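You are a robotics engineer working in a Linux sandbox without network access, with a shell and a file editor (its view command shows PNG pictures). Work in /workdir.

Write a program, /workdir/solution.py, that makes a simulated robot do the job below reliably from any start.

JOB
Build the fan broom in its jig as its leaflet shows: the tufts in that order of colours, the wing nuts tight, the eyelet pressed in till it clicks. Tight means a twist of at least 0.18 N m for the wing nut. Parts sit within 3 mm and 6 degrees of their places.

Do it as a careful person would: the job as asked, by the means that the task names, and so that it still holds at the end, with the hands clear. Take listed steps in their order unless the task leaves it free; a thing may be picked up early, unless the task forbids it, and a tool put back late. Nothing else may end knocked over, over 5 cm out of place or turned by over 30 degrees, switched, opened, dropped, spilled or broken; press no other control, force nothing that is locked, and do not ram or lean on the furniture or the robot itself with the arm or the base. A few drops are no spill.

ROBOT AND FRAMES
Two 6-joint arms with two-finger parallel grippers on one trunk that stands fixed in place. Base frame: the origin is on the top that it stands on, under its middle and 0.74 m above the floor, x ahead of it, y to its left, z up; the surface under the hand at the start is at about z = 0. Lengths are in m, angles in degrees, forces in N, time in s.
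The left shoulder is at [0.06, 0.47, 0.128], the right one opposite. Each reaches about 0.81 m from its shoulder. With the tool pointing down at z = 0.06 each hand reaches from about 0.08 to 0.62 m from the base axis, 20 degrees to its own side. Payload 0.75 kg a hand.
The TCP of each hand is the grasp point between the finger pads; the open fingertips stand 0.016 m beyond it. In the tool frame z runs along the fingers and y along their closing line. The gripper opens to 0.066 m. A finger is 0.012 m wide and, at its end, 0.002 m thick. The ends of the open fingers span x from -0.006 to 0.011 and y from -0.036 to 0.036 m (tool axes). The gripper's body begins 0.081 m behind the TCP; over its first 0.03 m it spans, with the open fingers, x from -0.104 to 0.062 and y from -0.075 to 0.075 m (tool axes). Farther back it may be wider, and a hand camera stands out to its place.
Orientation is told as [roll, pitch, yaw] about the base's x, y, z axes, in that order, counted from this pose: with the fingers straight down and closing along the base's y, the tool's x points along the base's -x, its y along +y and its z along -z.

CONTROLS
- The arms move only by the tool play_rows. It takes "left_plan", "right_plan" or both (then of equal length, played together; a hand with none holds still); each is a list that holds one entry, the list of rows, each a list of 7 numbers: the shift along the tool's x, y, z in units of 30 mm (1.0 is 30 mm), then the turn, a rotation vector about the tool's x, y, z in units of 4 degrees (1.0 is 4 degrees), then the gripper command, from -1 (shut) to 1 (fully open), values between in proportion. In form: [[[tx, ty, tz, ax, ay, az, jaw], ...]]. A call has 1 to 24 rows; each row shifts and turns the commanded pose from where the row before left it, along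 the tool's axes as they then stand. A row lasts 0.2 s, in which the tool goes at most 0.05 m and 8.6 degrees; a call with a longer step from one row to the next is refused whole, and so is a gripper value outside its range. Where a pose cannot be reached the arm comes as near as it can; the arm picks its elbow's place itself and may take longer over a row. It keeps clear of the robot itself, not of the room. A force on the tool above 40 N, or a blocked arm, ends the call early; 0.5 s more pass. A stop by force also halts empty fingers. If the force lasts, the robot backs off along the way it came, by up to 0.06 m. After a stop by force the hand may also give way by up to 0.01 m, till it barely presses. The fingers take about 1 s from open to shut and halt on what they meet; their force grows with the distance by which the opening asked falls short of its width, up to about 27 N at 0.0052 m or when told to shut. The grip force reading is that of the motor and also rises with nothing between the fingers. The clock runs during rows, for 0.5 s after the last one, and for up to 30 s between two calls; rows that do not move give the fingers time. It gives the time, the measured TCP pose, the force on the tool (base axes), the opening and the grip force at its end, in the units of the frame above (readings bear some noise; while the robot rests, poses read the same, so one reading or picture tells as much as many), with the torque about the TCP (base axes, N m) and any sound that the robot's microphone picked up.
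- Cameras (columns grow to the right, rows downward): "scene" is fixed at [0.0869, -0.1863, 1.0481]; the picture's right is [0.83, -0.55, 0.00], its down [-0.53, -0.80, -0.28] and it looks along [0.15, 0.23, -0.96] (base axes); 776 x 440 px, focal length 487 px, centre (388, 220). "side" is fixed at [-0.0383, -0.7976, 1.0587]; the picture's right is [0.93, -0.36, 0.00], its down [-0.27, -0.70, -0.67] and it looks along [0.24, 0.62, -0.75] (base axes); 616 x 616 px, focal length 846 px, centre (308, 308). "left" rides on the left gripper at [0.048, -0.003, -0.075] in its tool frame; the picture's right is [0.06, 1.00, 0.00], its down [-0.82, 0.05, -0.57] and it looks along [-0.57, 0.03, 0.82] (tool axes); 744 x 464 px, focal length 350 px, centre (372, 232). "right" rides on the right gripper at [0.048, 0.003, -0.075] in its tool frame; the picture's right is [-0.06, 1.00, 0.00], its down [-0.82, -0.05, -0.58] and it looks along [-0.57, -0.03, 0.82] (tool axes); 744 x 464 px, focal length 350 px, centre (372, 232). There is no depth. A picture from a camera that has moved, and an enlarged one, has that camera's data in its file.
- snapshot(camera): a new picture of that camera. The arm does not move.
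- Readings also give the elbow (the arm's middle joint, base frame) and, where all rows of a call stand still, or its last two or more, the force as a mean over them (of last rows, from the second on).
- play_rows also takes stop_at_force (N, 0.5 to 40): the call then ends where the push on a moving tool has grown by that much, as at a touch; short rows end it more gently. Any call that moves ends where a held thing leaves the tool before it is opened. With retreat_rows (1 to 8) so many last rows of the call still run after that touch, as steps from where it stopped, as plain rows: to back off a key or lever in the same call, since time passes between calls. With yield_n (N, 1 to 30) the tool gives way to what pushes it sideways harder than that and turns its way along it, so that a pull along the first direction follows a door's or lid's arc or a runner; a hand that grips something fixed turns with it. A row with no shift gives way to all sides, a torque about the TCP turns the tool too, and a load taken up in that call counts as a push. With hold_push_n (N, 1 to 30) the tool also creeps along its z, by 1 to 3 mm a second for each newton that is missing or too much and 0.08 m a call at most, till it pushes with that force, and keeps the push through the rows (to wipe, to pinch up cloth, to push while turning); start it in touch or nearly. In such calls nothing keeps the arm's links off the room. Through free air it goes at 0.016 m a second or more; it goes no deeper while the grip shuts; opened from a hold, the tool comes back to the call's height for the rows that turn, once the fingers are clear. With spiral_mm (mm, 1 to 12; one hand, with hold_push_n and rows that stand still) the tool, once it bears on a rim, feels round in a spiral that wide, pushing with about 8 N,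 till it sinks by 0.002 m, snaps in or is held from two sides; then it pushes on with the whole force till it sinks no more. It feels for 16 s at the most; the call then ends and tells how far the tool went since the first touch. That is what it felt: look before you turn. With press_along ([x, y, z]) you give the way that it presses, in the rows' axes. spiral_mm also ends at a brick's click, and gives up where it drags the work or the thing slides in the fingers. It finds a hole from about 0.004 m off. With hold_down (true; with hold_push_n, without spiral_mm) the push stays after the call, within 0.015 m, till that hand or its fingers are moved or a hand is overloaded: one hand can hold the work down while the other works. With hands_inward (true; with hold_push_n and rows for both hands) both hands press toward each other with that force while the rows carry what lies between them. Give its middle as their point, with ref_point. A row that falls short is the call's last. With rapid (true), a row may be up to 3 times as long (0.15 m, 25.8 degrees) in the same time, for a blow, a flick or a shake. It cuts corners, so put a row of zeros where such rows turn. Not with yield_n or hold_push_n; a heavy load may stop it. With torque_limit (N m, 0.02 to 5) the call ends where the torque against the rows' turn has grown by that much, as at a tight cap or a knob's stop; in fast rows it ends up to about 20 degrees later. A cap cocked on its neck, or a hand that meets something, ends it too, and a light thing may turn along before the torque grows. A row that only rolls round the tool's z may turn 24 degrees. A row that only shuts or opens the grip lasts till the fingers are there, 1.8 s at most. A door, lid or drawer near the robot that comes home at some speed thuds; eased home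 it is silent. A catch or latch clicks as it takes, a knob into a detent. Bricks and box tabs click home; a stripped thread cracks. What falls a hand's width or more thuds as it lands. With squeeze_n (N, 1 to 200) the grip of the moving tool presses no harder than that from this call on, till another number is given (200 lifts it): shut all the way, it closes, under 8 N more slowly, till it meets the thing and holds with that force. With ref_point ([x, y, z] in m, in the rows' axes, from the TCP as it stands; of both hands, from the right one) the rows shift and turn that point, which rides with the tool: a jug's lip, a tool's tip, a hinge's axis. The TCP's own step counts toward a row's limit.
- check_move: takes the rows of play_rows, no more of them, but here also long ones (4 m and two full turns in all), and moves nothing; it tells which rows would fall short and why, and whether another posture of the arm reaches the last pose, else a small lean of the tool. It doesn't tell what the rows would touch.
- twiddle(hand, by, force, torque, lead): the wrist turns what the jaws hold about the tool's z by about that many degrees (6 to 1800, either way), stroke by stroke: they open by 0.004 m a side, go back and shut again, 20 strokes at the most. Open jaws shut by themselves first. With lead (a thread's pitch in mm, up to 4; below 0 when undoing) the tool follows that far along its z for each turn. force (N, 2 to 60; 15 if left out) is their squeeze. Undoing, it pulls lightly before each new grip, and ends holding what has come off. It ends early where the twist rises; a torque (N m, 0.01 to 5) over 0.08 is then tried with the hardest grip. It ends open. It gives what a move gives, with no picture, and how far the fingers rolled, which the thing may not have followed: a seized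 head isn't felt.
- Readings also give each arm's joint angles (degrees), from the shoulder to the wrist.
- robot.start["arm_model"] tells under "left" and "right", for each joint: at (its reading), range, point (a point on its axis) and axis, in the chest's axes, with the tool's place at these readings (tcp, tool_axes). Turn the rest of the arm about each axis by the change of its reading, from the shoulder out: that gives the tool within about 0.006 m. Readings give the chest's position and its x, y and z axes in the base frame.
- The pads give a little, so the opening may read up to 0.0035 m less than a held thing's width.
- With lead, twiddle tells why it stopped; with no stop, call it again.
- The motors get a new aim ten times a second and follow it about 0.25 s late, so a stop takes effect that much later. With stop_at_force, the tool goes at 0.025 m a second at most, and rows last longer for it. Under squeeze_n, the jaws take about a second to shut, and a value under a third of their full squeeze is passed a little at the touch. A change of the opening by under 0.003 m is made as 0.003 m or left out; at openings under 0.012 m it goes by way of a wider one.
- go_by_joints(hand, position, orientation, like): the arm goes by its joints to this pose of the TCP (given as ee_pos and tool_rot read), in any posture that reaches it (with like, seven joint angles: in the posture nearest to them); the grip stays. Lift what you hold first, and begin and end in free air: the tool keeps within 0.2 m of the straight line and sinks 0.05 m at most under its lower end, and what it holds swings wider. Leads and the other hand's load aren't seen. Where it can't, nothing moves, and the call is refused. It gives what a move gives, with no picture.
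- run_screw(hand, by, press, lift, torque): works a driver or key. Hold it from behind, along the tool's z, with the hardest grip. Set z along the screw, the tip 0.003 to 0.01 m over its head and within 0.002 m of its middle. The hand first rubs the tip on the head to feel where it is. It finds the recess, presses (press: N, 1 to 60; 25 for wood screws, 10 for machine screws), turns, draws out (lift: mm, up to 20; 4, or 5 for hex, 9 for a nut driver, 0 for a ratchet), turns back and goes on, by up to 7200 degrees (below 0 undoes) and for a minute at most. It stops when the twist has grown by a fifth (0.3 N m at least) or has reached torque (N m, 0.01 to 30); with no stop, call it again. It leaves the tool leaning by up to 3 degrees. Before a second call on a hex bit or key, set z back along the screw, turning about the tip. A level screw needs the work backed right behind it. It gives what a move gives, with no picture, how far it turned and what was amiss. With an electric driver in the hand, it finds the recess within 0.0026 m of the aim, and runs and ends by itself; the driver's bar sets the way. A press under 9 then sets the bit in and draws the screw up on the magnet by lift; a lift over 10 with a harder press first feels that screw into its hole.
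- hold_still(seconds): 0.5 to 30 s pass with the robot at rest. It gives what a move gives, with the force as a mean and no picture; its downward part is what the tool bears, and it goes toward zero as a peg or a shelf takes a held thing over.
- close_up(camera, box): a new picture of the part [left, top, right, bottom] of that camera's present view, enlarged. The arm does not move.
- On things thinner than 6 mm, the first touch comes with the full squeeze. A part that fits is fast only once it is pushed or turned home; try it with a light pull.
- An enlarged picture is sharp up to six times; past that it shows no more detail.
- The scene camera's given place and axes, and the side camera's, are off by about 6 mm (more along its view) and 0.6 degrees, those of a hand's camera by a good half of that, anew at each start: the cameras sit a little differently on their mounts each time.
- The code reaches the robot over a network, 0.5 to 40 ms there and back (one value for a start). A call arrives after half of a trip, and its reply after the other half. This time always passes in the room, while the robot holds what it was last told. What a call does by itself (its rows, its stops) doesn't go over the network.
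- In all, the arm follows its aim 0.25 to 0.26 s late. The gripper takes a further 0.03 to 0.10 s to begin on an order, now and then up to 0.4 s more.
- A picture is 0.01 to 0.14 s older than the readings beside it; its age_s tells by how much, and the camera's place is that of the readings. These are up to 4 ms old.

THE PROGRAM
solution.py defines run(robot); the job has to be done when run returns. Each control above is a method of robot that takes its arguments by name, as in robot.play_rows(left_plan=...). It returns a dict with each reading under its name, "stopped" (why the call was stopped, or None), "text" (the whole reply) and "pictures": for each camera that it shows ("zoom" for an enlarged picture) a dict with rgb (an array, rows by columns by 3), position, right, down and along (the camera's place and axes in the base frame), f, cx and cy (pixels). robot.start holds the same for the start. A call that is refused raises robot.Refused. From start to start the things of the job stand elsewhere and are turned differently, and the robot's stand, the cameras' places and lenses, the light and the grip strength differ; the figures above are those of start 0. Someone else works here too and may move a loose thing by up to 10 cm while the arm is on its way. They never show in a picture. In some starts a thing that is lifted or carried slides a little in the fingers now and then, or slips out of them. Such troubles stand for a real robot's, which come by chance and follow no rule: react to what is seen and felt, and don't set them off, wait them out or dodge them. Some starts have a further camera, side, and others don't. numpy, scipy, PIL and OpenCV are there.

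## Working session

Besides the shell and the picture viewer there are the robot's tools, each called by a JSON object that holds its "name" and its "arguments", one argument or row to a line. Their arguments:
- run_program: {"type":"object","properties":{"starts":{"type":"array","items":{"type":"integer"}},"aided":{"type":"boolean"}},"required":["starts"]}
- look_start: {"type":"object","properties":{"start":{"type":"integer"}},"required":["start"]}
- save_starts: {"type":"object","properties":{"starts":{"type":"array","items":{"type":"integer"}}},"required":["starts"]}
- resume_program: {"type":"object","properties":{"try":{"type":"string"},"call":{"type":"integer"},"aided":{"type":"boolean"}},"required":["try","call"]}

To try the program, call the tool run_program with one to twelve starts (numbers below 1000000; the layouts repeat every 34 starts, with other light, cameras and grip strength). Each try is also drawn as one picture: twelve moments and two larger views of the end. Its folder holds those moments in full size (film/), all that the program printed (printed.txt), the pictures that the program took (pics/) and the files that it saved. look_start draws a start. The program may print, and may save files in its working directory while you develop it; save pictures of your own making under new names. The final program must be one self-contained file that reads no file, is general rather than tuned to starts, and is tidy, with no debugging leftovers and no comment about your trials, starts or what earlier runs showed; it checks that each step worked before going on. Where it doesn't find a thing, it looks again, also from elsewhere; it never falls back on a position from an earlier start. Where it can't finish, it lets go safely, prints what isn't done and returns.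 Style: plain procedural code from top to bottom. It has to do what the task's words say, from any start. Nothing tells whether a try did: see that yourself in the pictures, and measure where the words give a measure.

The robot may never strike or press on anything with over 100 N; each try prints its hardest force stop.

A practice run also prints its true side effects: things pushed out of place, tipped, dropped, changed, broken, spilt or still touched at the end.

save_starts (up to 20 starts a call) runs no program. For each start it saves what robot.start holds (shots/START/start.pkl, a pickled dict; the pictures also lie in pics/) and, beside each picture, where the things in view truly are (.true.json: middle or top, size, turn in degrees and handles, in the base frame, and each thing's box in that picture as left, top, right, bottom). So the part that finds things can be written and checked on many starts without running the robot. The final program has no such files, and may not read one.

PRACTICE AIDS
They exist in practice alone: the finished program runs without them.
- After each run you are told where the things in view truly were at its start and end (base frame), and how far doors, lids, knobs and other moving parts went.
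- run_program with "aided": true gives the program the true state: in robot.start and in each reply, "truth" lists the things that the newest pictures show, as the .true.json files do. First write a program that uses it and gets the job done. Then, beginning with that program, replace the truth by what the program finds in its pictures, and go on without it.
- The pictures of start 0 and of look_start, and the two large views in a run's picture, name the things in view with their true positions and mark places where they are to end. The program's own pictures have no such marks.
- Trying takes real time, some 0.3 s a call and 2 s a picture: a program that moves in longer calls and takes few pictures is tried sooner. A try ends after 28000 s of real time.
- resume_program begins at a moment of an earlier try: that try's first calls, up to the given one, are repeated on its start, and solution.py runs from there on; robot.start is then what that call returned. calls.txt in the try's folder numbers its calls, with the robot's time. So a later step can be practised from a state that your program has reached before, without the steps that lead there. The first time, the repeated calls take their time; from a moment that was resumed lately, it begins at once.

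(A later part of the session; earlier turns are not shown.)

```bash
cd /workdir; cat src/f_search.py
```

```text
# ---------------------------------------------------------------- recognising the parts

SHAPES = {'clamp': clamp_solids, 'washer': washer_solids, 'nut': nut_solids, 'eyelet': eyelet_solids}
MIDDLE = {'tuft': (0, 31, 0), 'clamp': (0, 101, 4.5), 'washer': (0, 0, 1.3), 'nut': (0, 0, 10), 'eyelet': (0, 0, 14)}
METAL = ('washer', 'nut', 'eyelet')
# The ways a part can rest on a level face, each with the span of headings over which it looks different.
RESTS = {'tuft': [(shift(0, -31, 7), 360)], 'clamp': [(shift(0, -101), 360)], 'washer': [(np.eye(4), 1)],
         'nut': [(np.eye(4), 180), *((shift(0, 10, 7) @ turn('x', 90) @ turn('z', rolled), 360) for rolled in (0, -16, 16)),
                 (shift(z=5.9) @ turn('x', 115) @ shift(z=-10), 360)],
         'eyelet': [(np.eye(4), 1), (shift(0, 14, 11.5) @ turn('x', 90), 360), (shift(z=21) @ turn('x', 180), 1)]}


def make_part(kind, colour=None, seat=None):
    solids = tuft_solids(colour) if kind == 'tuft' else SHAPES[kind]()
    model = make_model(solids, *{'tuft': (2, DULL, .5), 'clamp': (3, DULL)}.get(kind, [1]))
    pieces = {'tuft': [corners for corners, _ in solids], 'clamp': arc(73, 129, 54, 0, 9, 4)}.get(kind, [model['corners']])
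    return dict(kind=kind, colour=colour, solids=solids, model=model, pieces=pieces, seat=seat,
                pose=None, last=None, done=False, fast=kind not in ('nut', 'eyelet'), off=0., pushes=0, moves=0)


def middle_of(part, pose=None):
    return apply(part['pose'] if pose is None else pose, MIDDLE[part['kind']])


def alike(part, pose):
    """The poses in which the part looks the same as in this one."""
    step = {'washer': 15, 'eyelet': 15, 'nut': 180}.get(part['kind'], 360)
    return [pose @ turn('z', angle) for angle in range(0, 360, step)]


def hulls(parts):
    return [faces(apply(part['pose'], piece)) for part in parts if part['pose'] is not None for piece in part['pieces']]


def seated(kind):
    return [part for part in PARTS if part['done'] and part['kind'] == kind]


def floors(point, radius):
    """The heights of the level faces within this radius of a point, the highest first."""
    stock = [solid for solid in ROOM['fittings'] if solid_top(solid) > HANDLE_TOP - 1] + hulls(seated('tuft'))
    levels = (CLAMP_TOP, hulls(seated('clamp'))), (HANDLE_TOP + 2.5, stock), (12, ROOM['fittings'])
    return [z for z, solids in levels if solids and distance(solids, np.array([(*point[:2], z - 3)]))[0] < radius] + [0]


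def floor_of(part, pose):
    """The height of the face that the part lies on in this pose."""
    lowest = apply(pose, part['model']['corners'])[:, 2].min()
    return min(floors(middle_of(part, pose), 7), key=lambda floor: abs(floor - lowest))


def is_by_straw(point):
    """Whether a point is at the straw of a seated tuft, whose tips are easily taken for metal."""
    return any(norm(apply(part['pose'], (0, 145, 0))[:2] - point[:2]) < 55 for part in seated('tuft'))


def is_open_floor(point, floor):
    """Whether a part at this point can lie on this floor: on the topmost one there, or under the straw."""
    return floor in floors(point, 7)[:1 + is_by_straw(point)]


def solid_top(solid):
    return -solid[solid[:, 2].argmax(), 3]


def without_twins(pic, part):
    """The picture without the seated parts that have this part's colour."""
    colour = part['solids'][0][1]
    return without(pic, [apply(other['pose'], corners) for other in PARTS if other['done']
                         for corners, material in other['solids'] if material == colour], 2)


def on_level(pic, pixels, height):
    """Where the rays through these pixels meet the level plane at this height."""
    rays = np.c_[(pixels - pic['centre']) / pic['f'], np.ones(len(pixels))] @ pic['pose'][:3, :3].T
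    return pic['pose'][:3, 3] + rays * (height - pic['pose'][2, 3]) / rays[:, 2:]


def edge_field(rgb, seen, softness):
    """Each cell's edge as a complex number: up to 1 long, at twice the angle of the edge's normal."""
    down, across = np.gradient(np.log(cv2.GaussianBlur(rgb, (0, 0), .6) + 12), axis=(0, 1))
    field = ((across + 1j * down) ** 2).sum(2)
    return field / (np.abs(field) + softness ** 2) * cv2.erode(seen.astype(np.uint8), np.ones((3, 3)))


def standouts(pic, area, height):
    """Small grey things with edges in many directions, the plainest first."""
    rgb, seen, places = top_view(pic, area, height, 2)
    field = edge_field(rgb, seen, .08) * likeness(cv2.GaussianBlur(rgb, (0, 0), 1), STEEL, .12)
    size, real, imaginary = (cv2.GaussianBlur(np.float32(a), (0, 0), 4) for a in (np.abs(field), field.real, field.imag))
    score = size - np.hypot(real, imaginary)
    peaks = (score == cv2.dilate(score, np.ones((13, 13)))) & (score > .08)
    return places[peaks][np.argsort(-score[peaks])]


def match_outline(pic, model, poses, middle, radius, extent, cell):
    """For each pose, the best match of the model's outline with the picture, shifted by up to the radius, as (score, pose)."""
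    steps, half, whole = round(radius / cell), round(extent / cell), dict(pic, free=np.ones_like(pic['free']))
    area = np.repeat(middle[:2], 2) + np.tile((-steps - half, steps + half + .5), 2) * cell
    field, size = edge_field(*top_view(pic, area, middle[2], cell)[:2], .04), 2 * steps + 1
    for pose in poses:
        shown, normals, _ = outline(model, whole, pose)
        if len(shown) > 10:
            pixels = project(pic, model['points'][shown], pose)[0]
            at, ahead = ((on_level(pic, p, middle[2]) - middle) @ (1, 1j, 0) / cell for p in (pixels, pixels + normals[:, ::-1] * (1, -1)))
            columns, rows = (np.clip(a.round(), -half, half).astype(int) + half for a in (at.real, at.imag))
            weights = -np.exp(-2j * np.angle(ahead - at)) / len(shown)
            score = sum((field[v:v + size, u:u + size] * w).real for u, v, w in zip(columns, rows, weights))
            v, u = np.unravel_index(score.argmax(), score.shape)
            yield score[v, u], shift((u - steps) * cell, (v - steps) * cell) @ pose


def spot_metal(pic, part, point, radius, levels=()):
    """The best match of a metal part near this point in each of its rests, on its floor or at these levels, as (score, pose)."""
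    for floor, (rest, span) in itertools.product(levels or floors(point, radius + 12), RESTS[part['kind']]):
        middle = on_level(pic, project(pic, point[None])[0], floor + 8)[0]
        poses = (flat(*middle[:2], yaw, floor) @ rest for yaw in range(0, span, 10))
        matches = match_outline(pic, part['model'], poses, middle, radius, 28, .5 if pic['camera'] in HANDS else 1)
        yield max((match for match in matches if levels or is_open_floor(middle_of(part, match[1]), floor)),
                  key=lambda match: match[0], default=(0., None))


def spot_coloured(pic, part, area, floor=0):
    """Matches of a tuft's binding or of the clamp by their colour, as (score, pose), the best first."""
    colour, rest, cell = part['solids'][0][1], RESTS[part['kind']][0][0], 2.5
    coloured = [corners for corners, material in part['solids'] if material == colour]
    radius = norm(apply(rest, np.vstack(coloured))[:, :2], axis=1).max() + 14
    rgb, seen, places = top_view(pic, np.add(area, np.array([-1, 1, -1, 1]) * radius), floor + 8, cell)

    def stencil(yaw):
        inner = paint(coloured, turn('z', yaw) @ rest, radius, cell)
        around = cv2.dilate(inner, np.ones((9, 9))) - cv2.dilate(inner, np.ones((3, 3)))
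        inner = cv2.erode(inner, np.ones((2, 2)))
        return [inner / inner.sum() - around / around.sum()]

    score, yaws = best_matches([np.where(seen, likeness(rgb, colour, .17), .35)], stencil, range(0, 360, 5))
    score *= ((places[..., :2] >= area[::2]) & (places[..., :2] <= area[1::2])).all(2)
    while score.max() > .35:
        peak = np.unravel_index(score.argmax(), score.shape)
        yield score[peak], facing([pic], part, flat(*places[peak][:2], yaws[peak], floor) @ rest)
        score[norm(places - places[peak], axis=2) < radius] = 0


def straw_at(pic, pose):
    """How much the picture looks like straw, in colour and grain, where a tuft in this pose has its straw."""
    x, y = np.meshgrid(np.arange(-12, 12.1, .75), np.arange(64, 110, 1.5))
    pixels = project(pic, np.stack([x, y, np.full(x.shape, 3.)], -1), pose)[0]
    seen = cv2.erode(in_view(pic, pixels).astype(np.uint8), np.ones((3, 3))) > 0
    if (seen & (np.abs(x) < 4)).sum() < 30:
        return .6
    rgb = sample(pic['rgb'], np.clip(pixels, -9, 9999))
    along, across = np.minimum(np.abs(np.gradient(np.log(rgb.mean(2) + 12))), .15)
    return 20 * (across - along)[seen].mean() + likeness(rgb, STRAW, .08)[seen & (np.abs(x) < 4)].mean()


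def fit_part(pic, part, guess, doubt, tilt=1., height=2.5):
    """A part's pose fitted to the picture, and the share of its outline that fits."""
    middle = middle_of(part, guess)
    reaches = np.array((2, 1.2, .6, .3, 0)) * doubt * pic['f'] / project(pic, middle)[1]
    doubts = doubt, doubt, height, tilt, tilt, 2 * doubt
    pose, share, count = fit_model(part['model'], pic, guess, doubts, reaches, shift(*middle))[:3]
    return pose, share * (count > 20)


def guesses_near(pic, part, middle, floor, radius):
    """Poses, if any, in which a part on this floor would look as the picture does about this point."""
    if part['kind'] in METAL:
        return [pose for score, pose in spot_metal(pic, part, middle, radius, [floor]) if score > .25]
    area = np.repeat(middle[:2], 2) + np.tile((-radius, radius), 2)
    return [pose for _, pose in itertools.islice(spot_coloured(without_twins(pic, part), part, area, floor), 1)]


def facing(pics, part, pose, margin=0.):
    """The pose, or the same binding with the straw at its other end if the pictures show that by such a margin."""
    flipped = pose @ flat(0, 62, 180)
    return flipped if part['kind'] == 'tuft' and sum(straw_at(pic, flipped) - straw_at(pic, pose) for pic in pics) > margin else pose


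def fit_coloured(pic, part, guess, **doubts):
    """The pose of a tuft or the clamp that lies about where it is guessed, or None."""
    middle, rest = middle_of(part, guess), RESTS[part['kind']][0][0]
    floor = middle[2] - middle_of(part, rest)[2]
    guesses = [shift(*middle_of(part, spot)) @ turn('z', wrap(heading(spot) - heading(guess), 180 if part['kind'] == 'tuft' else 360))
               @ shift(*-middle) @ guess for spot in guesses_near(pic, part, middle, floor, 20)]
    pose, share = max((fit_part(pic, part, pose, 4, **doubts) for pose in guesses + [guess]), key=lambda fit: fit[1])
    return facing([pic], part, pose, .3 * (floor > 8)) if share > .5 else None


def fit_both(pics, part, pose):
    """A part's pose in any attitude, fitted to pictures from different sides, and the share of its outline that fits."""
    points = part['model']['points'][::7]
    for doubt in (5, 3, 1.5):
        fits = [fit_part(pic, part, pose, doubt, 2 * doubt, doubt) for pic in pics]

        def misfit(vector):
            return np.ravel([(project(pic, points, pose @ twist(vector))[0] - project(pic, points, fit)[0]) * share / pic['f']
                             for pic, (fit, share) in zip(pics, fits)])

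        pose = pose @ twist(least_squares(misfit, np.zeros(6), max_nfev=6).x)
    return pose, np.mean([fit_part(pic, part, pose, .7, .5, .5)[1] for pic in pics])


def fit_fallen(pics, part):
    """The pose of a part that may lie on something, at any height and lean, near where it was taken to lie; or None."""
    middle, radius = middle_of(part), 20 if part['kind'] in METAL else 60
    guesses = [pose for pic in pics for floor in (0, 12, 23, 34, 45) for pose in guesses_near(pic, part, middle, floor, radius)]
    pose, share = max((fit_both(pics, part, guess) for guess in [part['pose']] + guesses), key=lambda fit: fit[1])
    if part['kind'] == 'tuft':
        pose = facing(pics, part, pose @ turn('y', np.degrees(np.arctan2(pose[2, 0], pose[2, 2]))))
    return pose if share > .45 else None


def rest_near(part, pose):
    """The pose with the height and lean of the rest that it is near, or None."""
    floor = floor_of(part, pose)
    for (rest, _), same in itertools.product(RESTS[part['kind']], alike(part, pose)):
        place = same @ inv(rest)
        if place[2, 2] > .991 and -8 < place[2, 3] - floor < 6:
            return flat(*(middle_of(part, pose)[:2]), heading(place), floor) @ rest


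def levelled(part, pose):
    """The rest that the pose is near; else the part leans on something, perhaps with its low side on the floor."""
    rest, height = rest_near(part, pose), apply(pose, part['model']['corners'])[:, 2].min() - floor_of(part, pose)
    return shift(z=-height * (height < 3)) @ pose if rest is None else rest


def refit(pic, part, doubts, tilt):
    """The best fit of a part about its known pose, as (pose, share). How one leans on something is known only roughly."""
    middle, leaning = shift(*middle_of(part)), rest_near(part, part['pose']) is None
    tips = [(0, 0)] + [polar(10, angle) for angle in range(0, 360, 60) if leaning]
    guesses = [middle @ twist([0, 0, 0, *tip, 0]) @ inv(middle) @ part['pose'] for tip in tips]
    return max((fit_part(pic, part, guess, doubt, max(tilt, 3 * leaning)) for guess in guesses for doubt in doubts),
               key=lambda fit: fit[1])


def is_dark(pic, part, pose):
    """Whether the part is much darker than what lies around it, as the eyelet is."""
    corners, middle = apply(pose, part['model']['corners']), middle_of(part, pose)
    inner, outer = (sample(pic['rgb'], project(pic, points[None])[0]).mean(2)
                    for points in (middle + (corners - middle) * .8, np.c_[circle(32, middle[:2], 32), np.zeros(32)]))
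    return np.median(inner) < .5 * np.median(outer)


def recognise(pic, point, radius, parts):
    """Which of these metal parts is near this point, as (score, kind, pose); a score under 1 means none."""
    best = (0., None, None)
    for kind, part in {part['kind']: part for part in parts}.items():
        matches = list(spot_metal(pic, part, point, radius))
        top = max(score for score, _ in matches)
        for score, pose in matches:
            if score > max(.3, top - .15) and is_dark(pic, part, pose) == (kind == 'eyelet'):
                pose, share = fit_part(pic, part, pose, 2)
                best = max(best, (top + share - .15 * (kind == 'washer'), kind, pose), key=lambda match: match[0])
    return best


# ---------------------------------------------------------------- searching the table

def table_cells():
    """Points of the table top where a part can lie."""
    x, y = np.meshgrid(np.arange(-90, ROOM['jig'][0, 3] + 380, 20.), ROOM['jig'][1, 3] + np.arange(-535, 710, 20.))
    cells = np.c_[x.ravel(), y.ravel(), np.full(x.size, 9.)]
    reached = np.min([norm(cells[:, :2] - shoulder(hand)[:2], axis=1) for hand in HANDS], 0) < 740
    return cells[reached & (distance(ROOM['tall'], cells) > 0)]


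def in_sight(lens, points, solids):
    """Which points the camera sees well, from above and past these solids."""
    pixels, depth = project(lens, points)
    rays = lens['pose'][:3, 3] - points
    good = in_view(lens, pixels) & (depth > 20) & (norm(rays[:, :2], axis=1) < 1.2 * rays[:, 2])
    for share in (0, .05, .12, .25, .5):
        good[good] = distance(solids, points[good] + rays[good] * share) > 0
    return good


def scan(camera, cells):
    """Take a picture and enter the missing parts that it shows among these cells."""
    pic = take(camera)
    screens = ROOM['tall'] + [faces(arm_hull(hand)) for hand in HANDS if hand != camera]
    shown = in_sight(pic, cells, screens)
    if not shown.any():
        return
    area = np.c_[cells[shown, :2].min(0) - 15, cells[shown, :2].max(0) + 15].ravel()

    def is_new(point):
        known = hulls(part for part in PARTS if not part['done'])
        return (norm(cells[:, :2] - point[:2], axis=1).min() < 25 and in_sight(pic, point[None], screens)[0]
                and (not known or distance(known, point[None])[0] > 2))

    def is_mistaken(point, kind):
        return sum(norm(point[:2] - place[:2]) < 12 for what, place in ROOM['mistakes'] if what == kind) > (camera in HANDS)

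    def enter(score, kind, pose):
        for part in missing(kind)[:1]:
            middle = middle_of(part, pose)
            if score > 1.05 + .25 * is_by_straw(middle) and is_new(middle) and (score > 1.5 or not is_mistaken(middle, kind)):
                part['pose'] = levelled(part, pose)

    for part in sorted(missing('clamp', 'tuft'), key=lambda part: part['kind']):
        spots = ((pose, middle_of(part, pose)) for score, pose in spot_coloured(without_twins(pic, part), part, area) if score > .5)
        part['pose'] = next((pose for pose, middle in spots if is_new(middle) and not is_mistaken(middle, part['kind'])), None)
    closes, doubtful = [], []
    for point in list(filter(is_new, standouts(pic, area, 9)))[:40]:
        if missing(*METAL) and is_new(point):
            around = point + prism(circle(32, corners=4), 0, 0)
            if not any(is_framed(close, project(close, around)[0]).all() for close in closes):
                closes.append(without_twins(take_close(camera, around, 8), missing(*METAL)[0]))
            close = max(closes, key=lambda close: is_framed(close, project(close, around)[0]).sum())
            doubtful.append(recognise(close, point, 14, missing(*METAL)))
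            if doubtful[-1][0] > 1.4:
                enter(*doubtful.pop())
    for match in sorted(doubtful, key=lambda match: -match[0]):
        enter(*match)


def missing(*kinds):
    return [part for part in PARTS if part['pose'] is None and part['kind'] in kinds]


def sweep(cells, height):
    """Bring a hand's camera over these cells, view by view; gives that hand each time."""
    views = []
    for hand in HANDS:
        lens = dict(CAMERA[hand], pose=ARM[hand]['mount'], free=CAMERA[hand]['free'].copy())
        hide_fingers(lens, np.eye(4), FULL_OPEN)
        lens['free'] = cv2.erode(lens['free'], np.ones((61, 61)), borderValue=0)
        for angle, radius, turned, pitch in itertools.product(range(-60, 125, 15), (220, 320, 420, 500), (0, 90, -90), (0, 22)):
            pose = flat(*shoulder(hand)[:2], angle * SIGN[hand], height) @ shift(radius) @ pointing(turned, pitch)
            if is_free(hand, pose, 25):
                views.append((hand, pose, in_sight(dict(lens, pose=pose @ ARM[hand]['mount']), cells, ROOM['tall'])))
    left, chosen = np.ones(len(cells), bool), []
    while views:
        hand, pose, seen = max(views, key=lambda view: (view[2] & left).sum())
        if (seen & left).sum() < 4:
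            break
        left &= ~seen
        chosen.append((hand, pose))
    for hand in sorted(HANDS, key=lambda hand: (hand == 'left') != bool(missing('tuft'))):
        for pose in [pose for who, pose in chosen if who == hand]:
            ARM[hand]['jaw'] = FULL_OPEN
            take_turn(hand)
            travel(hand, pose)
            yield hand


def cameras(near):
    """Ever new views of the table as (camera, cells): around a point first, then from the fixed cameras, then all over."""
    cells = table_cells()
    if near is not None:
        around = cells[norm(cells[:, :2] - near[:2], axis=1) < 135]
        yield from ((hand, around) for hand in sweep(around, 170))
    cells = cells[distance(ROOM['low'][1:], cells) > 0]
    for hand in HANDS:
        park(hand)
    yield from ((camera, cells) for camera in ROOM['fixed'])
    yield from ((hand, cells) for hand in sweep(cells, 260))


def search(parts, near=None):
    """Look till these parts are found."""
    for camera, cells in cameras(near):
        scan(camera, cells)
        if all(part['pose'] is not None for part in parts):
            return True
    ROOM['mistakes'] = []
    return False
```

```bash
cd /workdir; cat src/h_handle.py
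```

```text
# ---------------------------------------------------------------- picking up and putting down

# How high over its seat a part begins to go in, and how high it is let go.
SEATING = {'tuft': (13., .5), 'clamp': (21.3, 1.5), 'washer': (12.3, 5.5), 'nut': (4., -1.), 'eyelet': (10.5, 0.)}
# How far the plate and the clamp can move against the stock.
PLAY = np.array([1.5, 2, 1, 1.2, 1, .6])
# Where to aim, try by try, outward and sideways from the shoulder. A soft arm that presses down slides outward.
AIMS = ((-.2, 0), (-1.1, 0), (.8, 0), (-.2, 1), (-.2, -1), (-2, 0), (-1.1, 1.3), (-1.1, -1.3))


def name(part):
    return {BLUE: 'blue ', YELLOW: 'yellow ', RED: 'red ', GREEN: 'green ', None: ''}[part['colour']] + part['kind']


def offset(part, pose, other):
    """How far the part's middle lies off between two of its poses, and how far it is turned."""
    return norm(middle_of(part, pose) - middle_of(part, other)), norm(untwist(inv(pose) @ other)[3:])


def close_look(hand, part, pose, margin):
    return take_close(hand, apply(pose, part['model']['points']), margin)


def clear_look(hand, part, margin):
    """A close look at a loose part, without what may stand between it and the camera."""
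    pic = close_look(hand, part, part['pose'], margin)
    sight = np.vstack([apply(part['pose'], part['model']['points']), pic['pose'][:3, 3]])
    bodies = [apply(ROOM['jig'], corners) for corners, _ in jig_solids()]
    return without(pic, [body for body in bodies if (beyond(faces(body), sight).min(0) < -4).all()], 1.5)


def forget(part, reason):
    """Note that the part is not where it was thought to be."""
    part.update(last=middle_of(part), pose=None, done=False, moves=0)
    rebuild_jig()
    raise Trouble(f'the {name(part)} {reason}')


def find_again(hand, part):
    """Look for the part about where it should lie."""
    pic, middle = clear_look(hand, part, 22), middle_of(part)
    if part['kind'] in METAL:
        score, _, pose = recognise(pic, middle, 16, [part])
        unmoved, share = refit(pic, part, [2.5], 3)
        pose = unmoved if share > max(.7, score - .25) else pose if score > .9 else unmoved if share > .6 else None
    else:
        pose = fit_coloured(pic, part, part['pose'])
    if pose is None:
        ROOM['mistakes'].append((part['kind'], middle))
        forget(part, 'was not where it had been seen')
    part['pose'] = min(alike(part, levelled(part, pose)), key=lambda same: offset(part, same, part['pose'])[1])


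def pick(hand, part, hold):
    """Take hold of the part and lift it; tells whether it lay as planned."""
    arm, planned = ARM[hand], part['pose']
    take_turn(hand)
    arm['jaw'] = FULL_OPEN
    travel(hand, stand_off(planned @ hold['pose']))
    find_again(hand, part)
    moved = max(offset(part, planned, part['pose']))
    before, now = (effort(hand, pose @ hold['pose'], hold['opening'], obstacles(part)) for pose in (planned, part['pose']))
    if moved > 14 or (moved > 3 and now > before + 3):
        return False
    arm['jaw'] = min(FULL_OPEN, hold['opening'] + 14)
    go(hand, shift(z=HOVER) @ part['pose'] @ hold['pose'], 20, 1.5)
    pic = clear_look(hand, part, 8)
    pose, share = refit(pic, part, (2, 4), 1)
    if len(outline(part['model'], pic, part['pose'])[0]) < 30:
        pose = part['pose']
    elif share < .4:
        forget(part, 'was gone when the hand came down')
    if not close_on(hand, pose @ hold['pose'], hold):
        back_off(hand, hold['opening'])
        raise Trouble(f'the fingers missed the {name(part)}')
    held = inv(tool(hand)) @ pose
    arm.update(part=part, hold=hold)
    note_held(hand, shift(y=-apply(held @ hold['pose'], hold['pinch'])[1]) @ held)
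    slide(hand, shift(z=20) @ tool(hand), 7)
    check_hold(hand)
    return True


def close_on(hand, goal, hold):
    """Bring the fingers round a part and shut them; tells whether they hold it."""
    jaws(hand, hold['opening'])
    poised = shift(z=2.5 * hold['touches']) @ goal
    slide(hand, shift(z=3) @ poised, 5)
    settle(hand, poised, .8, 3)
    if hold['touches']:
        touch_down(hand, goal)
    relax(hand)
    if apply(tool(hand), TIP)[2] > apply(goal, TIP)[2] + 4.5:
        return False
    jaws(hand, 0)
    return hold['width'] - 5 < ARM[hand]['width'] < hold['width'] + 3


def note_held(hand, held):
    corners = apply(held, np.vstack(ARM[hand]['part']['pieces'])[::2])
    ARM[hand].update(held=held, load=np.c_[corners, np.zeros(len(corners))])


def is_holding(hand):
    return ARM[hand]['part'] is not None and ARM[hand]['width'] > ARM[hand]['hold']['width'] - 6


def look_in_hand(hand):
    """See how the part sits in the fingers, for it may have slid; tells whether it was made out."""
    arm, part = ARM[hand], ARM[hand]['part']
    if not is_holding(hand):
        raise Trouble(f'the {name(part)} slipped out of the fingers')
    pic = close_look(hand, part, tool(hand) @ arm['held'], 10)
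    pose = track(pic, part, pic['tool'] @ arm['held'], pic['tool'] @ shift(*arm['hold']['pinch']))
    if pose is not None:
        note_held(hand, inv(pic['tool']) @ pose)
    return pose is not None


def check_hold(hand):
    """Make sure that the part sits in the fingers about as it should."""
    arm = ARM[hand]
    if not look_in_hand(hand) or lean(arm['hold']['pose'] @ arm['held']) > 22:
        raise Trouble(f'the {name(arm["part"])} sits askew in the fingers')


def track(pic, part, known, pinch):
    """The pose of a held part, which can only have slid and turned about the pinch, or None."""
    reaches = np.array((3, 1.5, .7, 0) if part['kind'] in METAL else (9, 6, 3, 0)) * pic['f'] / 100
    expected, best = max(len(outline(part['model'], pic, known)[0]), 25), (.33, None)
    rolls = (0, -13, 13) if part['kind'] == 'nut' else (0,)
    for x, z, angle, rolled in itertools.product((0, -5, 5), (0, 4), (0, -15, 15, -35, 35, -55, 55), rolls):
        guess = pinch @ shift(x, 0, z) @ turn('y', angle) @ inv(pinch) @ known @ turn('z', rolled)
        pose, share, count = fit_model(part['model'], pic, guess, (3, .5, 1.5, 1.5, 6, 2), reaches, pinch)[:3]
        best = max(best, (min(share, count / expected) - .12 * bool(x or z or angle), pose), key=lambda fit: fit[0])
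        if best[0] > .62:
            break
    return best[1]


def back_off(hand, opening):
    """Let go, lift the fingers clear and draw the hand back."""
    jaws(hand, opening)
    ARM[hand].update(load=np.zeros((0, 4)), part=None)
    pose = tool(hand)
    up, back = straight(hand, pose, shift(z=HOVER) @ pose, 10), joints_for(hand, stand_off(pose))
    path = up + [back] if up and back is not None else straight(hand, pose, pose @ shift(z=-45), 10) or raised(hand, pose)
    if path:
        glide(hand, path)
    jaws(hand, FULL_OPEN)


def put_down(hand, release):
    """Set the held part down on the table in this pose."""
    arm, part = ARM[hand], ARM[hand]['part']
    travel(hand, shift(z=15) @ release @ inv(arm['held']))
    check_hold(hand)
    goal = shift(z=-.5) @ release @ inv(arm['held'])
    slide(hand, shift(z=4) @ goal, 4)
    slide(hand, goal, 2)
    part.update(pose=tool(hand) @ arm['held'], moves=part['moves'] + 1)
    back_off(hand, arm['hold']['opening'])
    find_again(hand, part)


def put_aside(hand):
    """Put what the hand holds back where it lay on the table, or else at the handiest free place."""
    arm, part = ARM[hand], ARM[hand]['part']
    solids = obstacles(part)
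    rests = [(0, part['pose'])] if floor_of(part, part['pose']) == 0 else []
    rests += [(8, rest) for rest in resting_places(part, [hand], tool(hand)[:3, 3], solids + seated_hulls(PARTS))]
    poses = [(detour + cost + rise, shift(z=rise) @ release) for rise in (0, 3, 6, 12) for detour, rest in rests
             for cost, release in releases(part, rest)]
    for held in (arm['held'], inv(arm['hold']['pose'])):
        release = easiest([(0, hand, dict(arm['hold'], pose=inv(held)))], poses, solids)[3]
        if release is not None:
            travel(hand, shift(z=15) @ release @ inv(held))
            slide(hand, release @ inv(held), 3)
            break
    part['pose'] = tool(hand) @ arm['held']
    back_off(hand, arm['hold']['opening'])


def recover():
    """After a trouble, put down what a hand still holds, or note where it fell."""
    for hand in HANDS:
        arm, part = ARM[hand], ARM[hand]['part']
        if part is not None:
            jaws(hand, 0)
            if is_holding(hand):
                put_aside(hand)
            else:
                part.update(last=middle_of(part, tool(hand) @ arm['held']), pose=None)
                arm.update(load=np.zeros((0, 4)), part=None)


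# ---------------------------------------------------------------- fitting the parts into the jig

def look_at_seat(hand, seat, guess):
    """The stock's pose as the hand's camera has it, about this seat; the stock has some play in its jig."""
    pic, part = take(hand), ARM[hand]['part']
    for piece in part['pieces'] if part else ():
        hide(pic, pic['tool'] @ ARM[hand]['held'], piece, 5)
    doubt, middle = np.r_[3, 3, 2, .5, .5, .5, PLAY / 2], shift(*seat[:3, 3])
    fits = (fit_model(ROOM['model'], pic, guess, doubt, reaches, guess @ middle, play=ROOM['play'])
            for reaches in ((4, 3, 3), (8, 4, 3), (14, 8, 4, 3)))
    pose, share, _, _, found = max(fits, key=lambda fit: fit[1] - .02 * norm((fit[0] @ middle - guess @ middle)[:3, 3]))
    if share < .4:
        return guess
    ROOM['play'] = np.clip(found, -PLAY, PLAY)
    return pose


def find_mark(hand, jig):
    """How far the stud or the hole that the held part is meant for lies off its place."""
    part = ARM[hand]['part']
    if part['kind'] == 'eyelet':
        top, model = HANDLE_TOP, make_model([(prism(circle(6.5, corners=32), HANDLE_TOP - .02, HANDLE_TOP), HOLE)], .5, BROWN)
    else:
        top, model = STUD_TOP, make_model([(stud_solid(STUD_TOP - 8, corners=24), STEEL)], .5, DULL)
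    place = jig @ shift(*(STUDS[1] if part['kind'] == 'clamp' else part['seat'][:2, 3]))
    pic = take_close(hand, apply(place, model['points']), 8)
    score, pose = next(match_outline(pic, model, [place], apply(place, (0, 0, top)), 3.5, 12, .15), (0, None))
    return shift(*(inv(place) @ pose)[:2, 3]) if score > .45 else np.eye(4)


def look_past(hand, seat):
    """Hold the part beside and over its seat, so that the camera sees that; gives the stock's pose and the seat in it."""
    arm, part = ARM[hand], ARM[hand]['part']
    above = ROOM['jig'] @ shift(0, 30 * (part['kind'] == 'clamp'), SEATING[part['kind']][0]) @ seat @ inv(arm['held'])
    back = -np.r_[above[:2, 0], 0] * (part['kind'] != 'tuft')
    poses = [shift(*(back * way + (0, 0, height))) @ above for way, height in ((24, 17), (14, 24), (0, 36), (0, 17))]
    pivot = flat(*poses[2][:2, 3], bearing(hand, above[:3, 3]), poses[2][2, 3])
    poses += [pivot @ turn('y', -leaning) @ inv(pivot) @ poses[2] for leaning in range(2, 15, 2)]
    travel(hand, within_reach(hand, poses))
    check_hold(hand)
    jig = look_at_seat(hand, seat, ROOM['jig'])
    return jig, seat if part['kind'] == 'tuft' else find_mark(hand, jig) @ seat


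def held_off(hand, pose, q=None):
    """How far the held part's foot is from where it would be in this pose, and how far it is turned from it."""
    arm = ARM[hand]
    now, foot = forward(hand, (arm['q'] if q is None else q) + arm['offsets']) @ arm['held'], (0, MIDDLE[arm['part']['kind']][1], 0)
    return np.r_[apply(now, foot) - apply(pose, foot), wrap(heading(now) - heading(pose))]


def sink(hand, goal, drop):
    """Let the held part down by so much, towards a pose.

    Friction spoils every turning back, so shoulder and elbow only go on as they went; waist and wrist make up for the miss.
    """
    arm, steering = ARM[hand], np.eye(6)[[0, 4, 5]]
    end = inverse(hand, shift(z=-drop) @ tool(hand)) - arm['offsets']
    miss, *others = (held_off(hand, goal, q)[[0, 1, 3]] for q in (end, *(end + steering)))
    step = end - arm['q'] - .7 * np.clip(miss @ inv(others - miss), (-.6, -1.2, -3), (.6, 1.2, 3)) @ steering
    sent = inverse(hand, arm['sent'])
    lead = np.clip((sent - arm['q']) * np.sign(step), FRICTION, 3 * FRICTION) * np.clip(step / FINE, -1, 1)
    sent[[0, 5]] = (arm['q'] + lead)[[0, 5]]
    play(hand, [forward(hand, sent + step)])


def lower(hand, goal):
    """Lower the held part step by step, till it has come to this pose or sticks."""
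    lag, left = 0, held_off(hand, goal)[2]
    while left > .8 and lag < 6:
        drop = np.clip(left, 1.5, 2.5)
        sink(hand, goal, drop)
        before, left = left, held_off(hand, goal)[2]
        lag = max(0, lag + drop - (before - left))


def try_seat(hand, seat, aim):
    """One try at getting the held part into its seat; gives the stock's pose and the seat in it, or None.

    A tuft is let down short of its slot's end, or of the clamp if that is on already, and then pushed in.
    """
    arm, part = ARM[hand], ARM[hand]['part']
    entry, release = SEATING[part['kind']]
    jig, seat = look_past(hand, seat)
    short = seat @ shift(y=41 if seated('clamp') else 4) if part['kind'] == 'tuft' else seat
    aimed = shift(*apply(turn('z', bearing(hand, tool(hand)[:3, 3])), (*aim, 0)))

    def straight_by(height):
        return shift(z=height) @ tool(hand)

    slide(hand, within_reach(hand, (shift(z=entry + height) @ jig @ short @ inv(arm['held']) for height in (21, 16, 11, 7))), 8)
    slide(hand, straight_by(-5), 2.5)
    lower(hand, aimed @ shift(z=entry + 6) @ jig @ short)
    check_hold(hand)
    lower(hand, aimed @ shift(z=entry - 5) @ jig @ short)
    doubtful = not look_in_hand(hand) and part['kind'] == 'washer'
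    height = held_off(hand, jig @ short)[2]
    if doubtful or height > entry - 2.3 or lean(tool(hand) @ arm['held']) > 12:
        slide(hand, straight_by(entry + 7 - height), 4)
        return None
    if release < entry - 6:
        lower(hand, straight_by(release - height) @ arm['held'])
    if part['kind'] == 'tuft':
        slide(hand, shift(z=release) @ jig @ seat @ shift(y=-3) @ inv(arm['held']), 2)
    return jig, seat


def insert(hand, planned):
    """Bring the held part to its seat, in about the planned pose, and let go there; tells whether it sits."""
    arm, part = ARM[hand], ARM[hand]['part']
    seat = shift(z=-SEATING[part['kind']][1]) @ inv(ROOM['jig']) @ planned
    jig, seat = next(filter(None, (try_seat(hand, seat, aim) for aim in AIMS)), (None, None))
    if jig is None:
        raise Trouble(f'the {name(part)} would not go in')
    part.update(last=middle_of(part, jig @ seat), pose=None)
    back_off(hand, min(arm['hold']['opening'], arm['hold']['width'] + 11))
    return check_seat(part, seat, jig, itertools.chain([hand], views_of(part['last'], 130, (60, -60), 2)))


def binding_off(pic, part, seat):
    """How far the outer end of a tuft's binding lies off its place, along the slot of this seat."""
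    along, angle = np.meshgrid(np.arange(41, 80, .5), np.radians(np.arange(-40, 41, 10)))
    pixels = project(pic, np.stack([6.8 * np.sin(angle), along, 6.8 * np.cos(angle)], -1), seat)[0]
    bound = (likeness(sample(pic['rgb'], np.clip(pixels, -9, 9999)), part['colour'], .2) > .4).mean(0) > .3
    return along[0, np.cumsum(bound - .5).argmax()] - 59.7 if in_view(pic, pixels).mean() > .8 else np.inf


def find_in_seat(pic, part, seat):
    """The pose of a part that is in this seat or close to it, or None. A nut may be turned any way, and screwed down."""
    if part['kind'] in METAL:
        is_nut = part['kind'] == 'nut'
        seat, yaws = seat @ shift(z=-2.7 * is_nut), range(0, 180, 10 if is_nut else 180)
        matches = match_outline(pic, part['model'], [seat @ turn('z', yaw) for yaw in yaws], middle_of(part, seat), 6, 28, .45)
        guesses = [max(matches, key=lambda match: match[0], default=(0, seat))[1]]
        guesses += [seat @ flat(0, 0, heading(inv(seat) @ guesses[0]) + yaw, z) for yaw in yaws[::2] for z in (-3, 3) if is_nut]
        pose, share = max((fit_part(pic, part, guess, 1.5, 2 - is_nut) for guess in guesses), key=lambda fit: fit[1])
        return pose if share > .35 + .05 * is_nut else None
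    if part['kind'] == 'tuft' and seated('clamp'):
        return seat if -4 < binding_off(pic, part, seat) < 19 else None
    return fit_coloured(pic, part, seat, height=.7)


def sits(part, pose, seat):
    """Whether the part, seen in this pose, is in the seat. A metal part is on its stud or in its hole, or else well off."""
    miss = middle_of(part, pose) - middle_of(part, seat)
    if part['kind'] in METAL:
        return norm(miss[:2]) < 4 and miss[2] < 4 and lean(pose) < 7
    return norm(miss) < 2.2 and offset(part, pose, seat)[1] < 4


def check_seat(part, seat, jig, views):
    """See whether the part sits in its seat, from these views till it is seen there, and if so make it a part of the jig."""
    for hand in views:
        jig = look_at_seat(hand, seat, jig)
        pose = find_in_seat(close_look(hand, part, jig @ seat, 12 if part['kind'] in METAL else 15), part, jig @ seat)
        if pose is not None:
            part.update(pose=ROOM['jig'] @ inv(jig) @ pose, done=sits(part, pose, jig @ seat))
        if part['done']:
            break
    rebuild_jig()
    return part['done']


def claim_seat(part, point):
    """A lost part may have dropped into a free seat at this point; then that seat becomes its own."""
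    for other in PARTS:
        place = middle_of(other, ROOM['jig'] @ other['seat'])
        if name(other) == name(part) and not other['done'] and norm((place - point)[:2]) < 18:
            if check_seat(part, other['seat'], ROOM['jig'], views_of(place, 130, (0, 60, -60), 3)):
                part['seat'], other['seat'] = other['seat'], part['seat']
            return


def inspect(part):
    """Look from two sides at a part that lies so near other things that it may have fallen onto them."""
    middle, reach = middle_of(part), 35 if part['kind'] in METAL else 130
    if distance(obstacles(part), np.array([(*middle[:2], 6)]))[0] < reach:
        around = middle + prism(circle(reach * .8, corners=4), 0, 35)
        pics = [take_close(hand, around, 5) for hand in views_of(np.r_[middle[:2], 20], 170, (75, -75, 0), 2)]
        pose = fit_fallen(pics, part) if pics else None
        part['pose'] = part['pose'] if pose is None else levelled(part, pose)


def find_lost(part):
    """Look for a part in the seat where it was last seen, if it was at one, then around there and everywhere."""
    if part['last'] is not None:
        claim_seat(part, part['last'])
    if part['pose'] is None:
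        if not search([part], part['last']):
            raise Trouble(f'the {name(part)} was not found')
        inspect(part)
        claim_seat(part, middle_of(part))


def rebuild_jig():
    """The jig's model with the parts that sit in it."""
    solids = jig_solids()
    for part in (part for part in PARTS if part['done']):
        if part['kind'] == 'clamp':
            solids += [(apply(part['seat'], corners), material) for corners, material in part['solids']]
        else:
            solids += [(apply(inv(ROOM['jig']) @ part['pose'], piece), UNSURE) for piece in part['pieces']]
    ROOM['model'] = make_model(solids, 3)


def bring(part, aside=False):
    """One move of a part, to its seat or to a better place on the table; tells whether that was all that is needed."""
    if part['pose'] is None:
        find_lost(part)
    if part['done']:
        return True
    release = shift(z=SEATING[part['kind']][1]) @ ROOM['jig'] @ part['seat']
    seats = [release @ turn('z', angle) for angle in range(0, 360, 15 if part['kind'] in METAL else 360)]
    move = plan(part, seats, aside)
    if move is None:
        ROOM['mistakes'].append((part['kind'], middle_of(part)))
        forget(part, 'lies where no hand can take it')
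    hand, hold, part['pose'], goal, seating = move
    working_at = part['pose']
    try:
        if not pick(hand, part, hold):
            return False
        working_at = goal
        if seating:
            return insert(hand, goal)
        put_down(hand, goal)
        return aside
    except Trouble:
        ROOM['misses'].append((hand, working_at @ hold['pose']))
        raise
```

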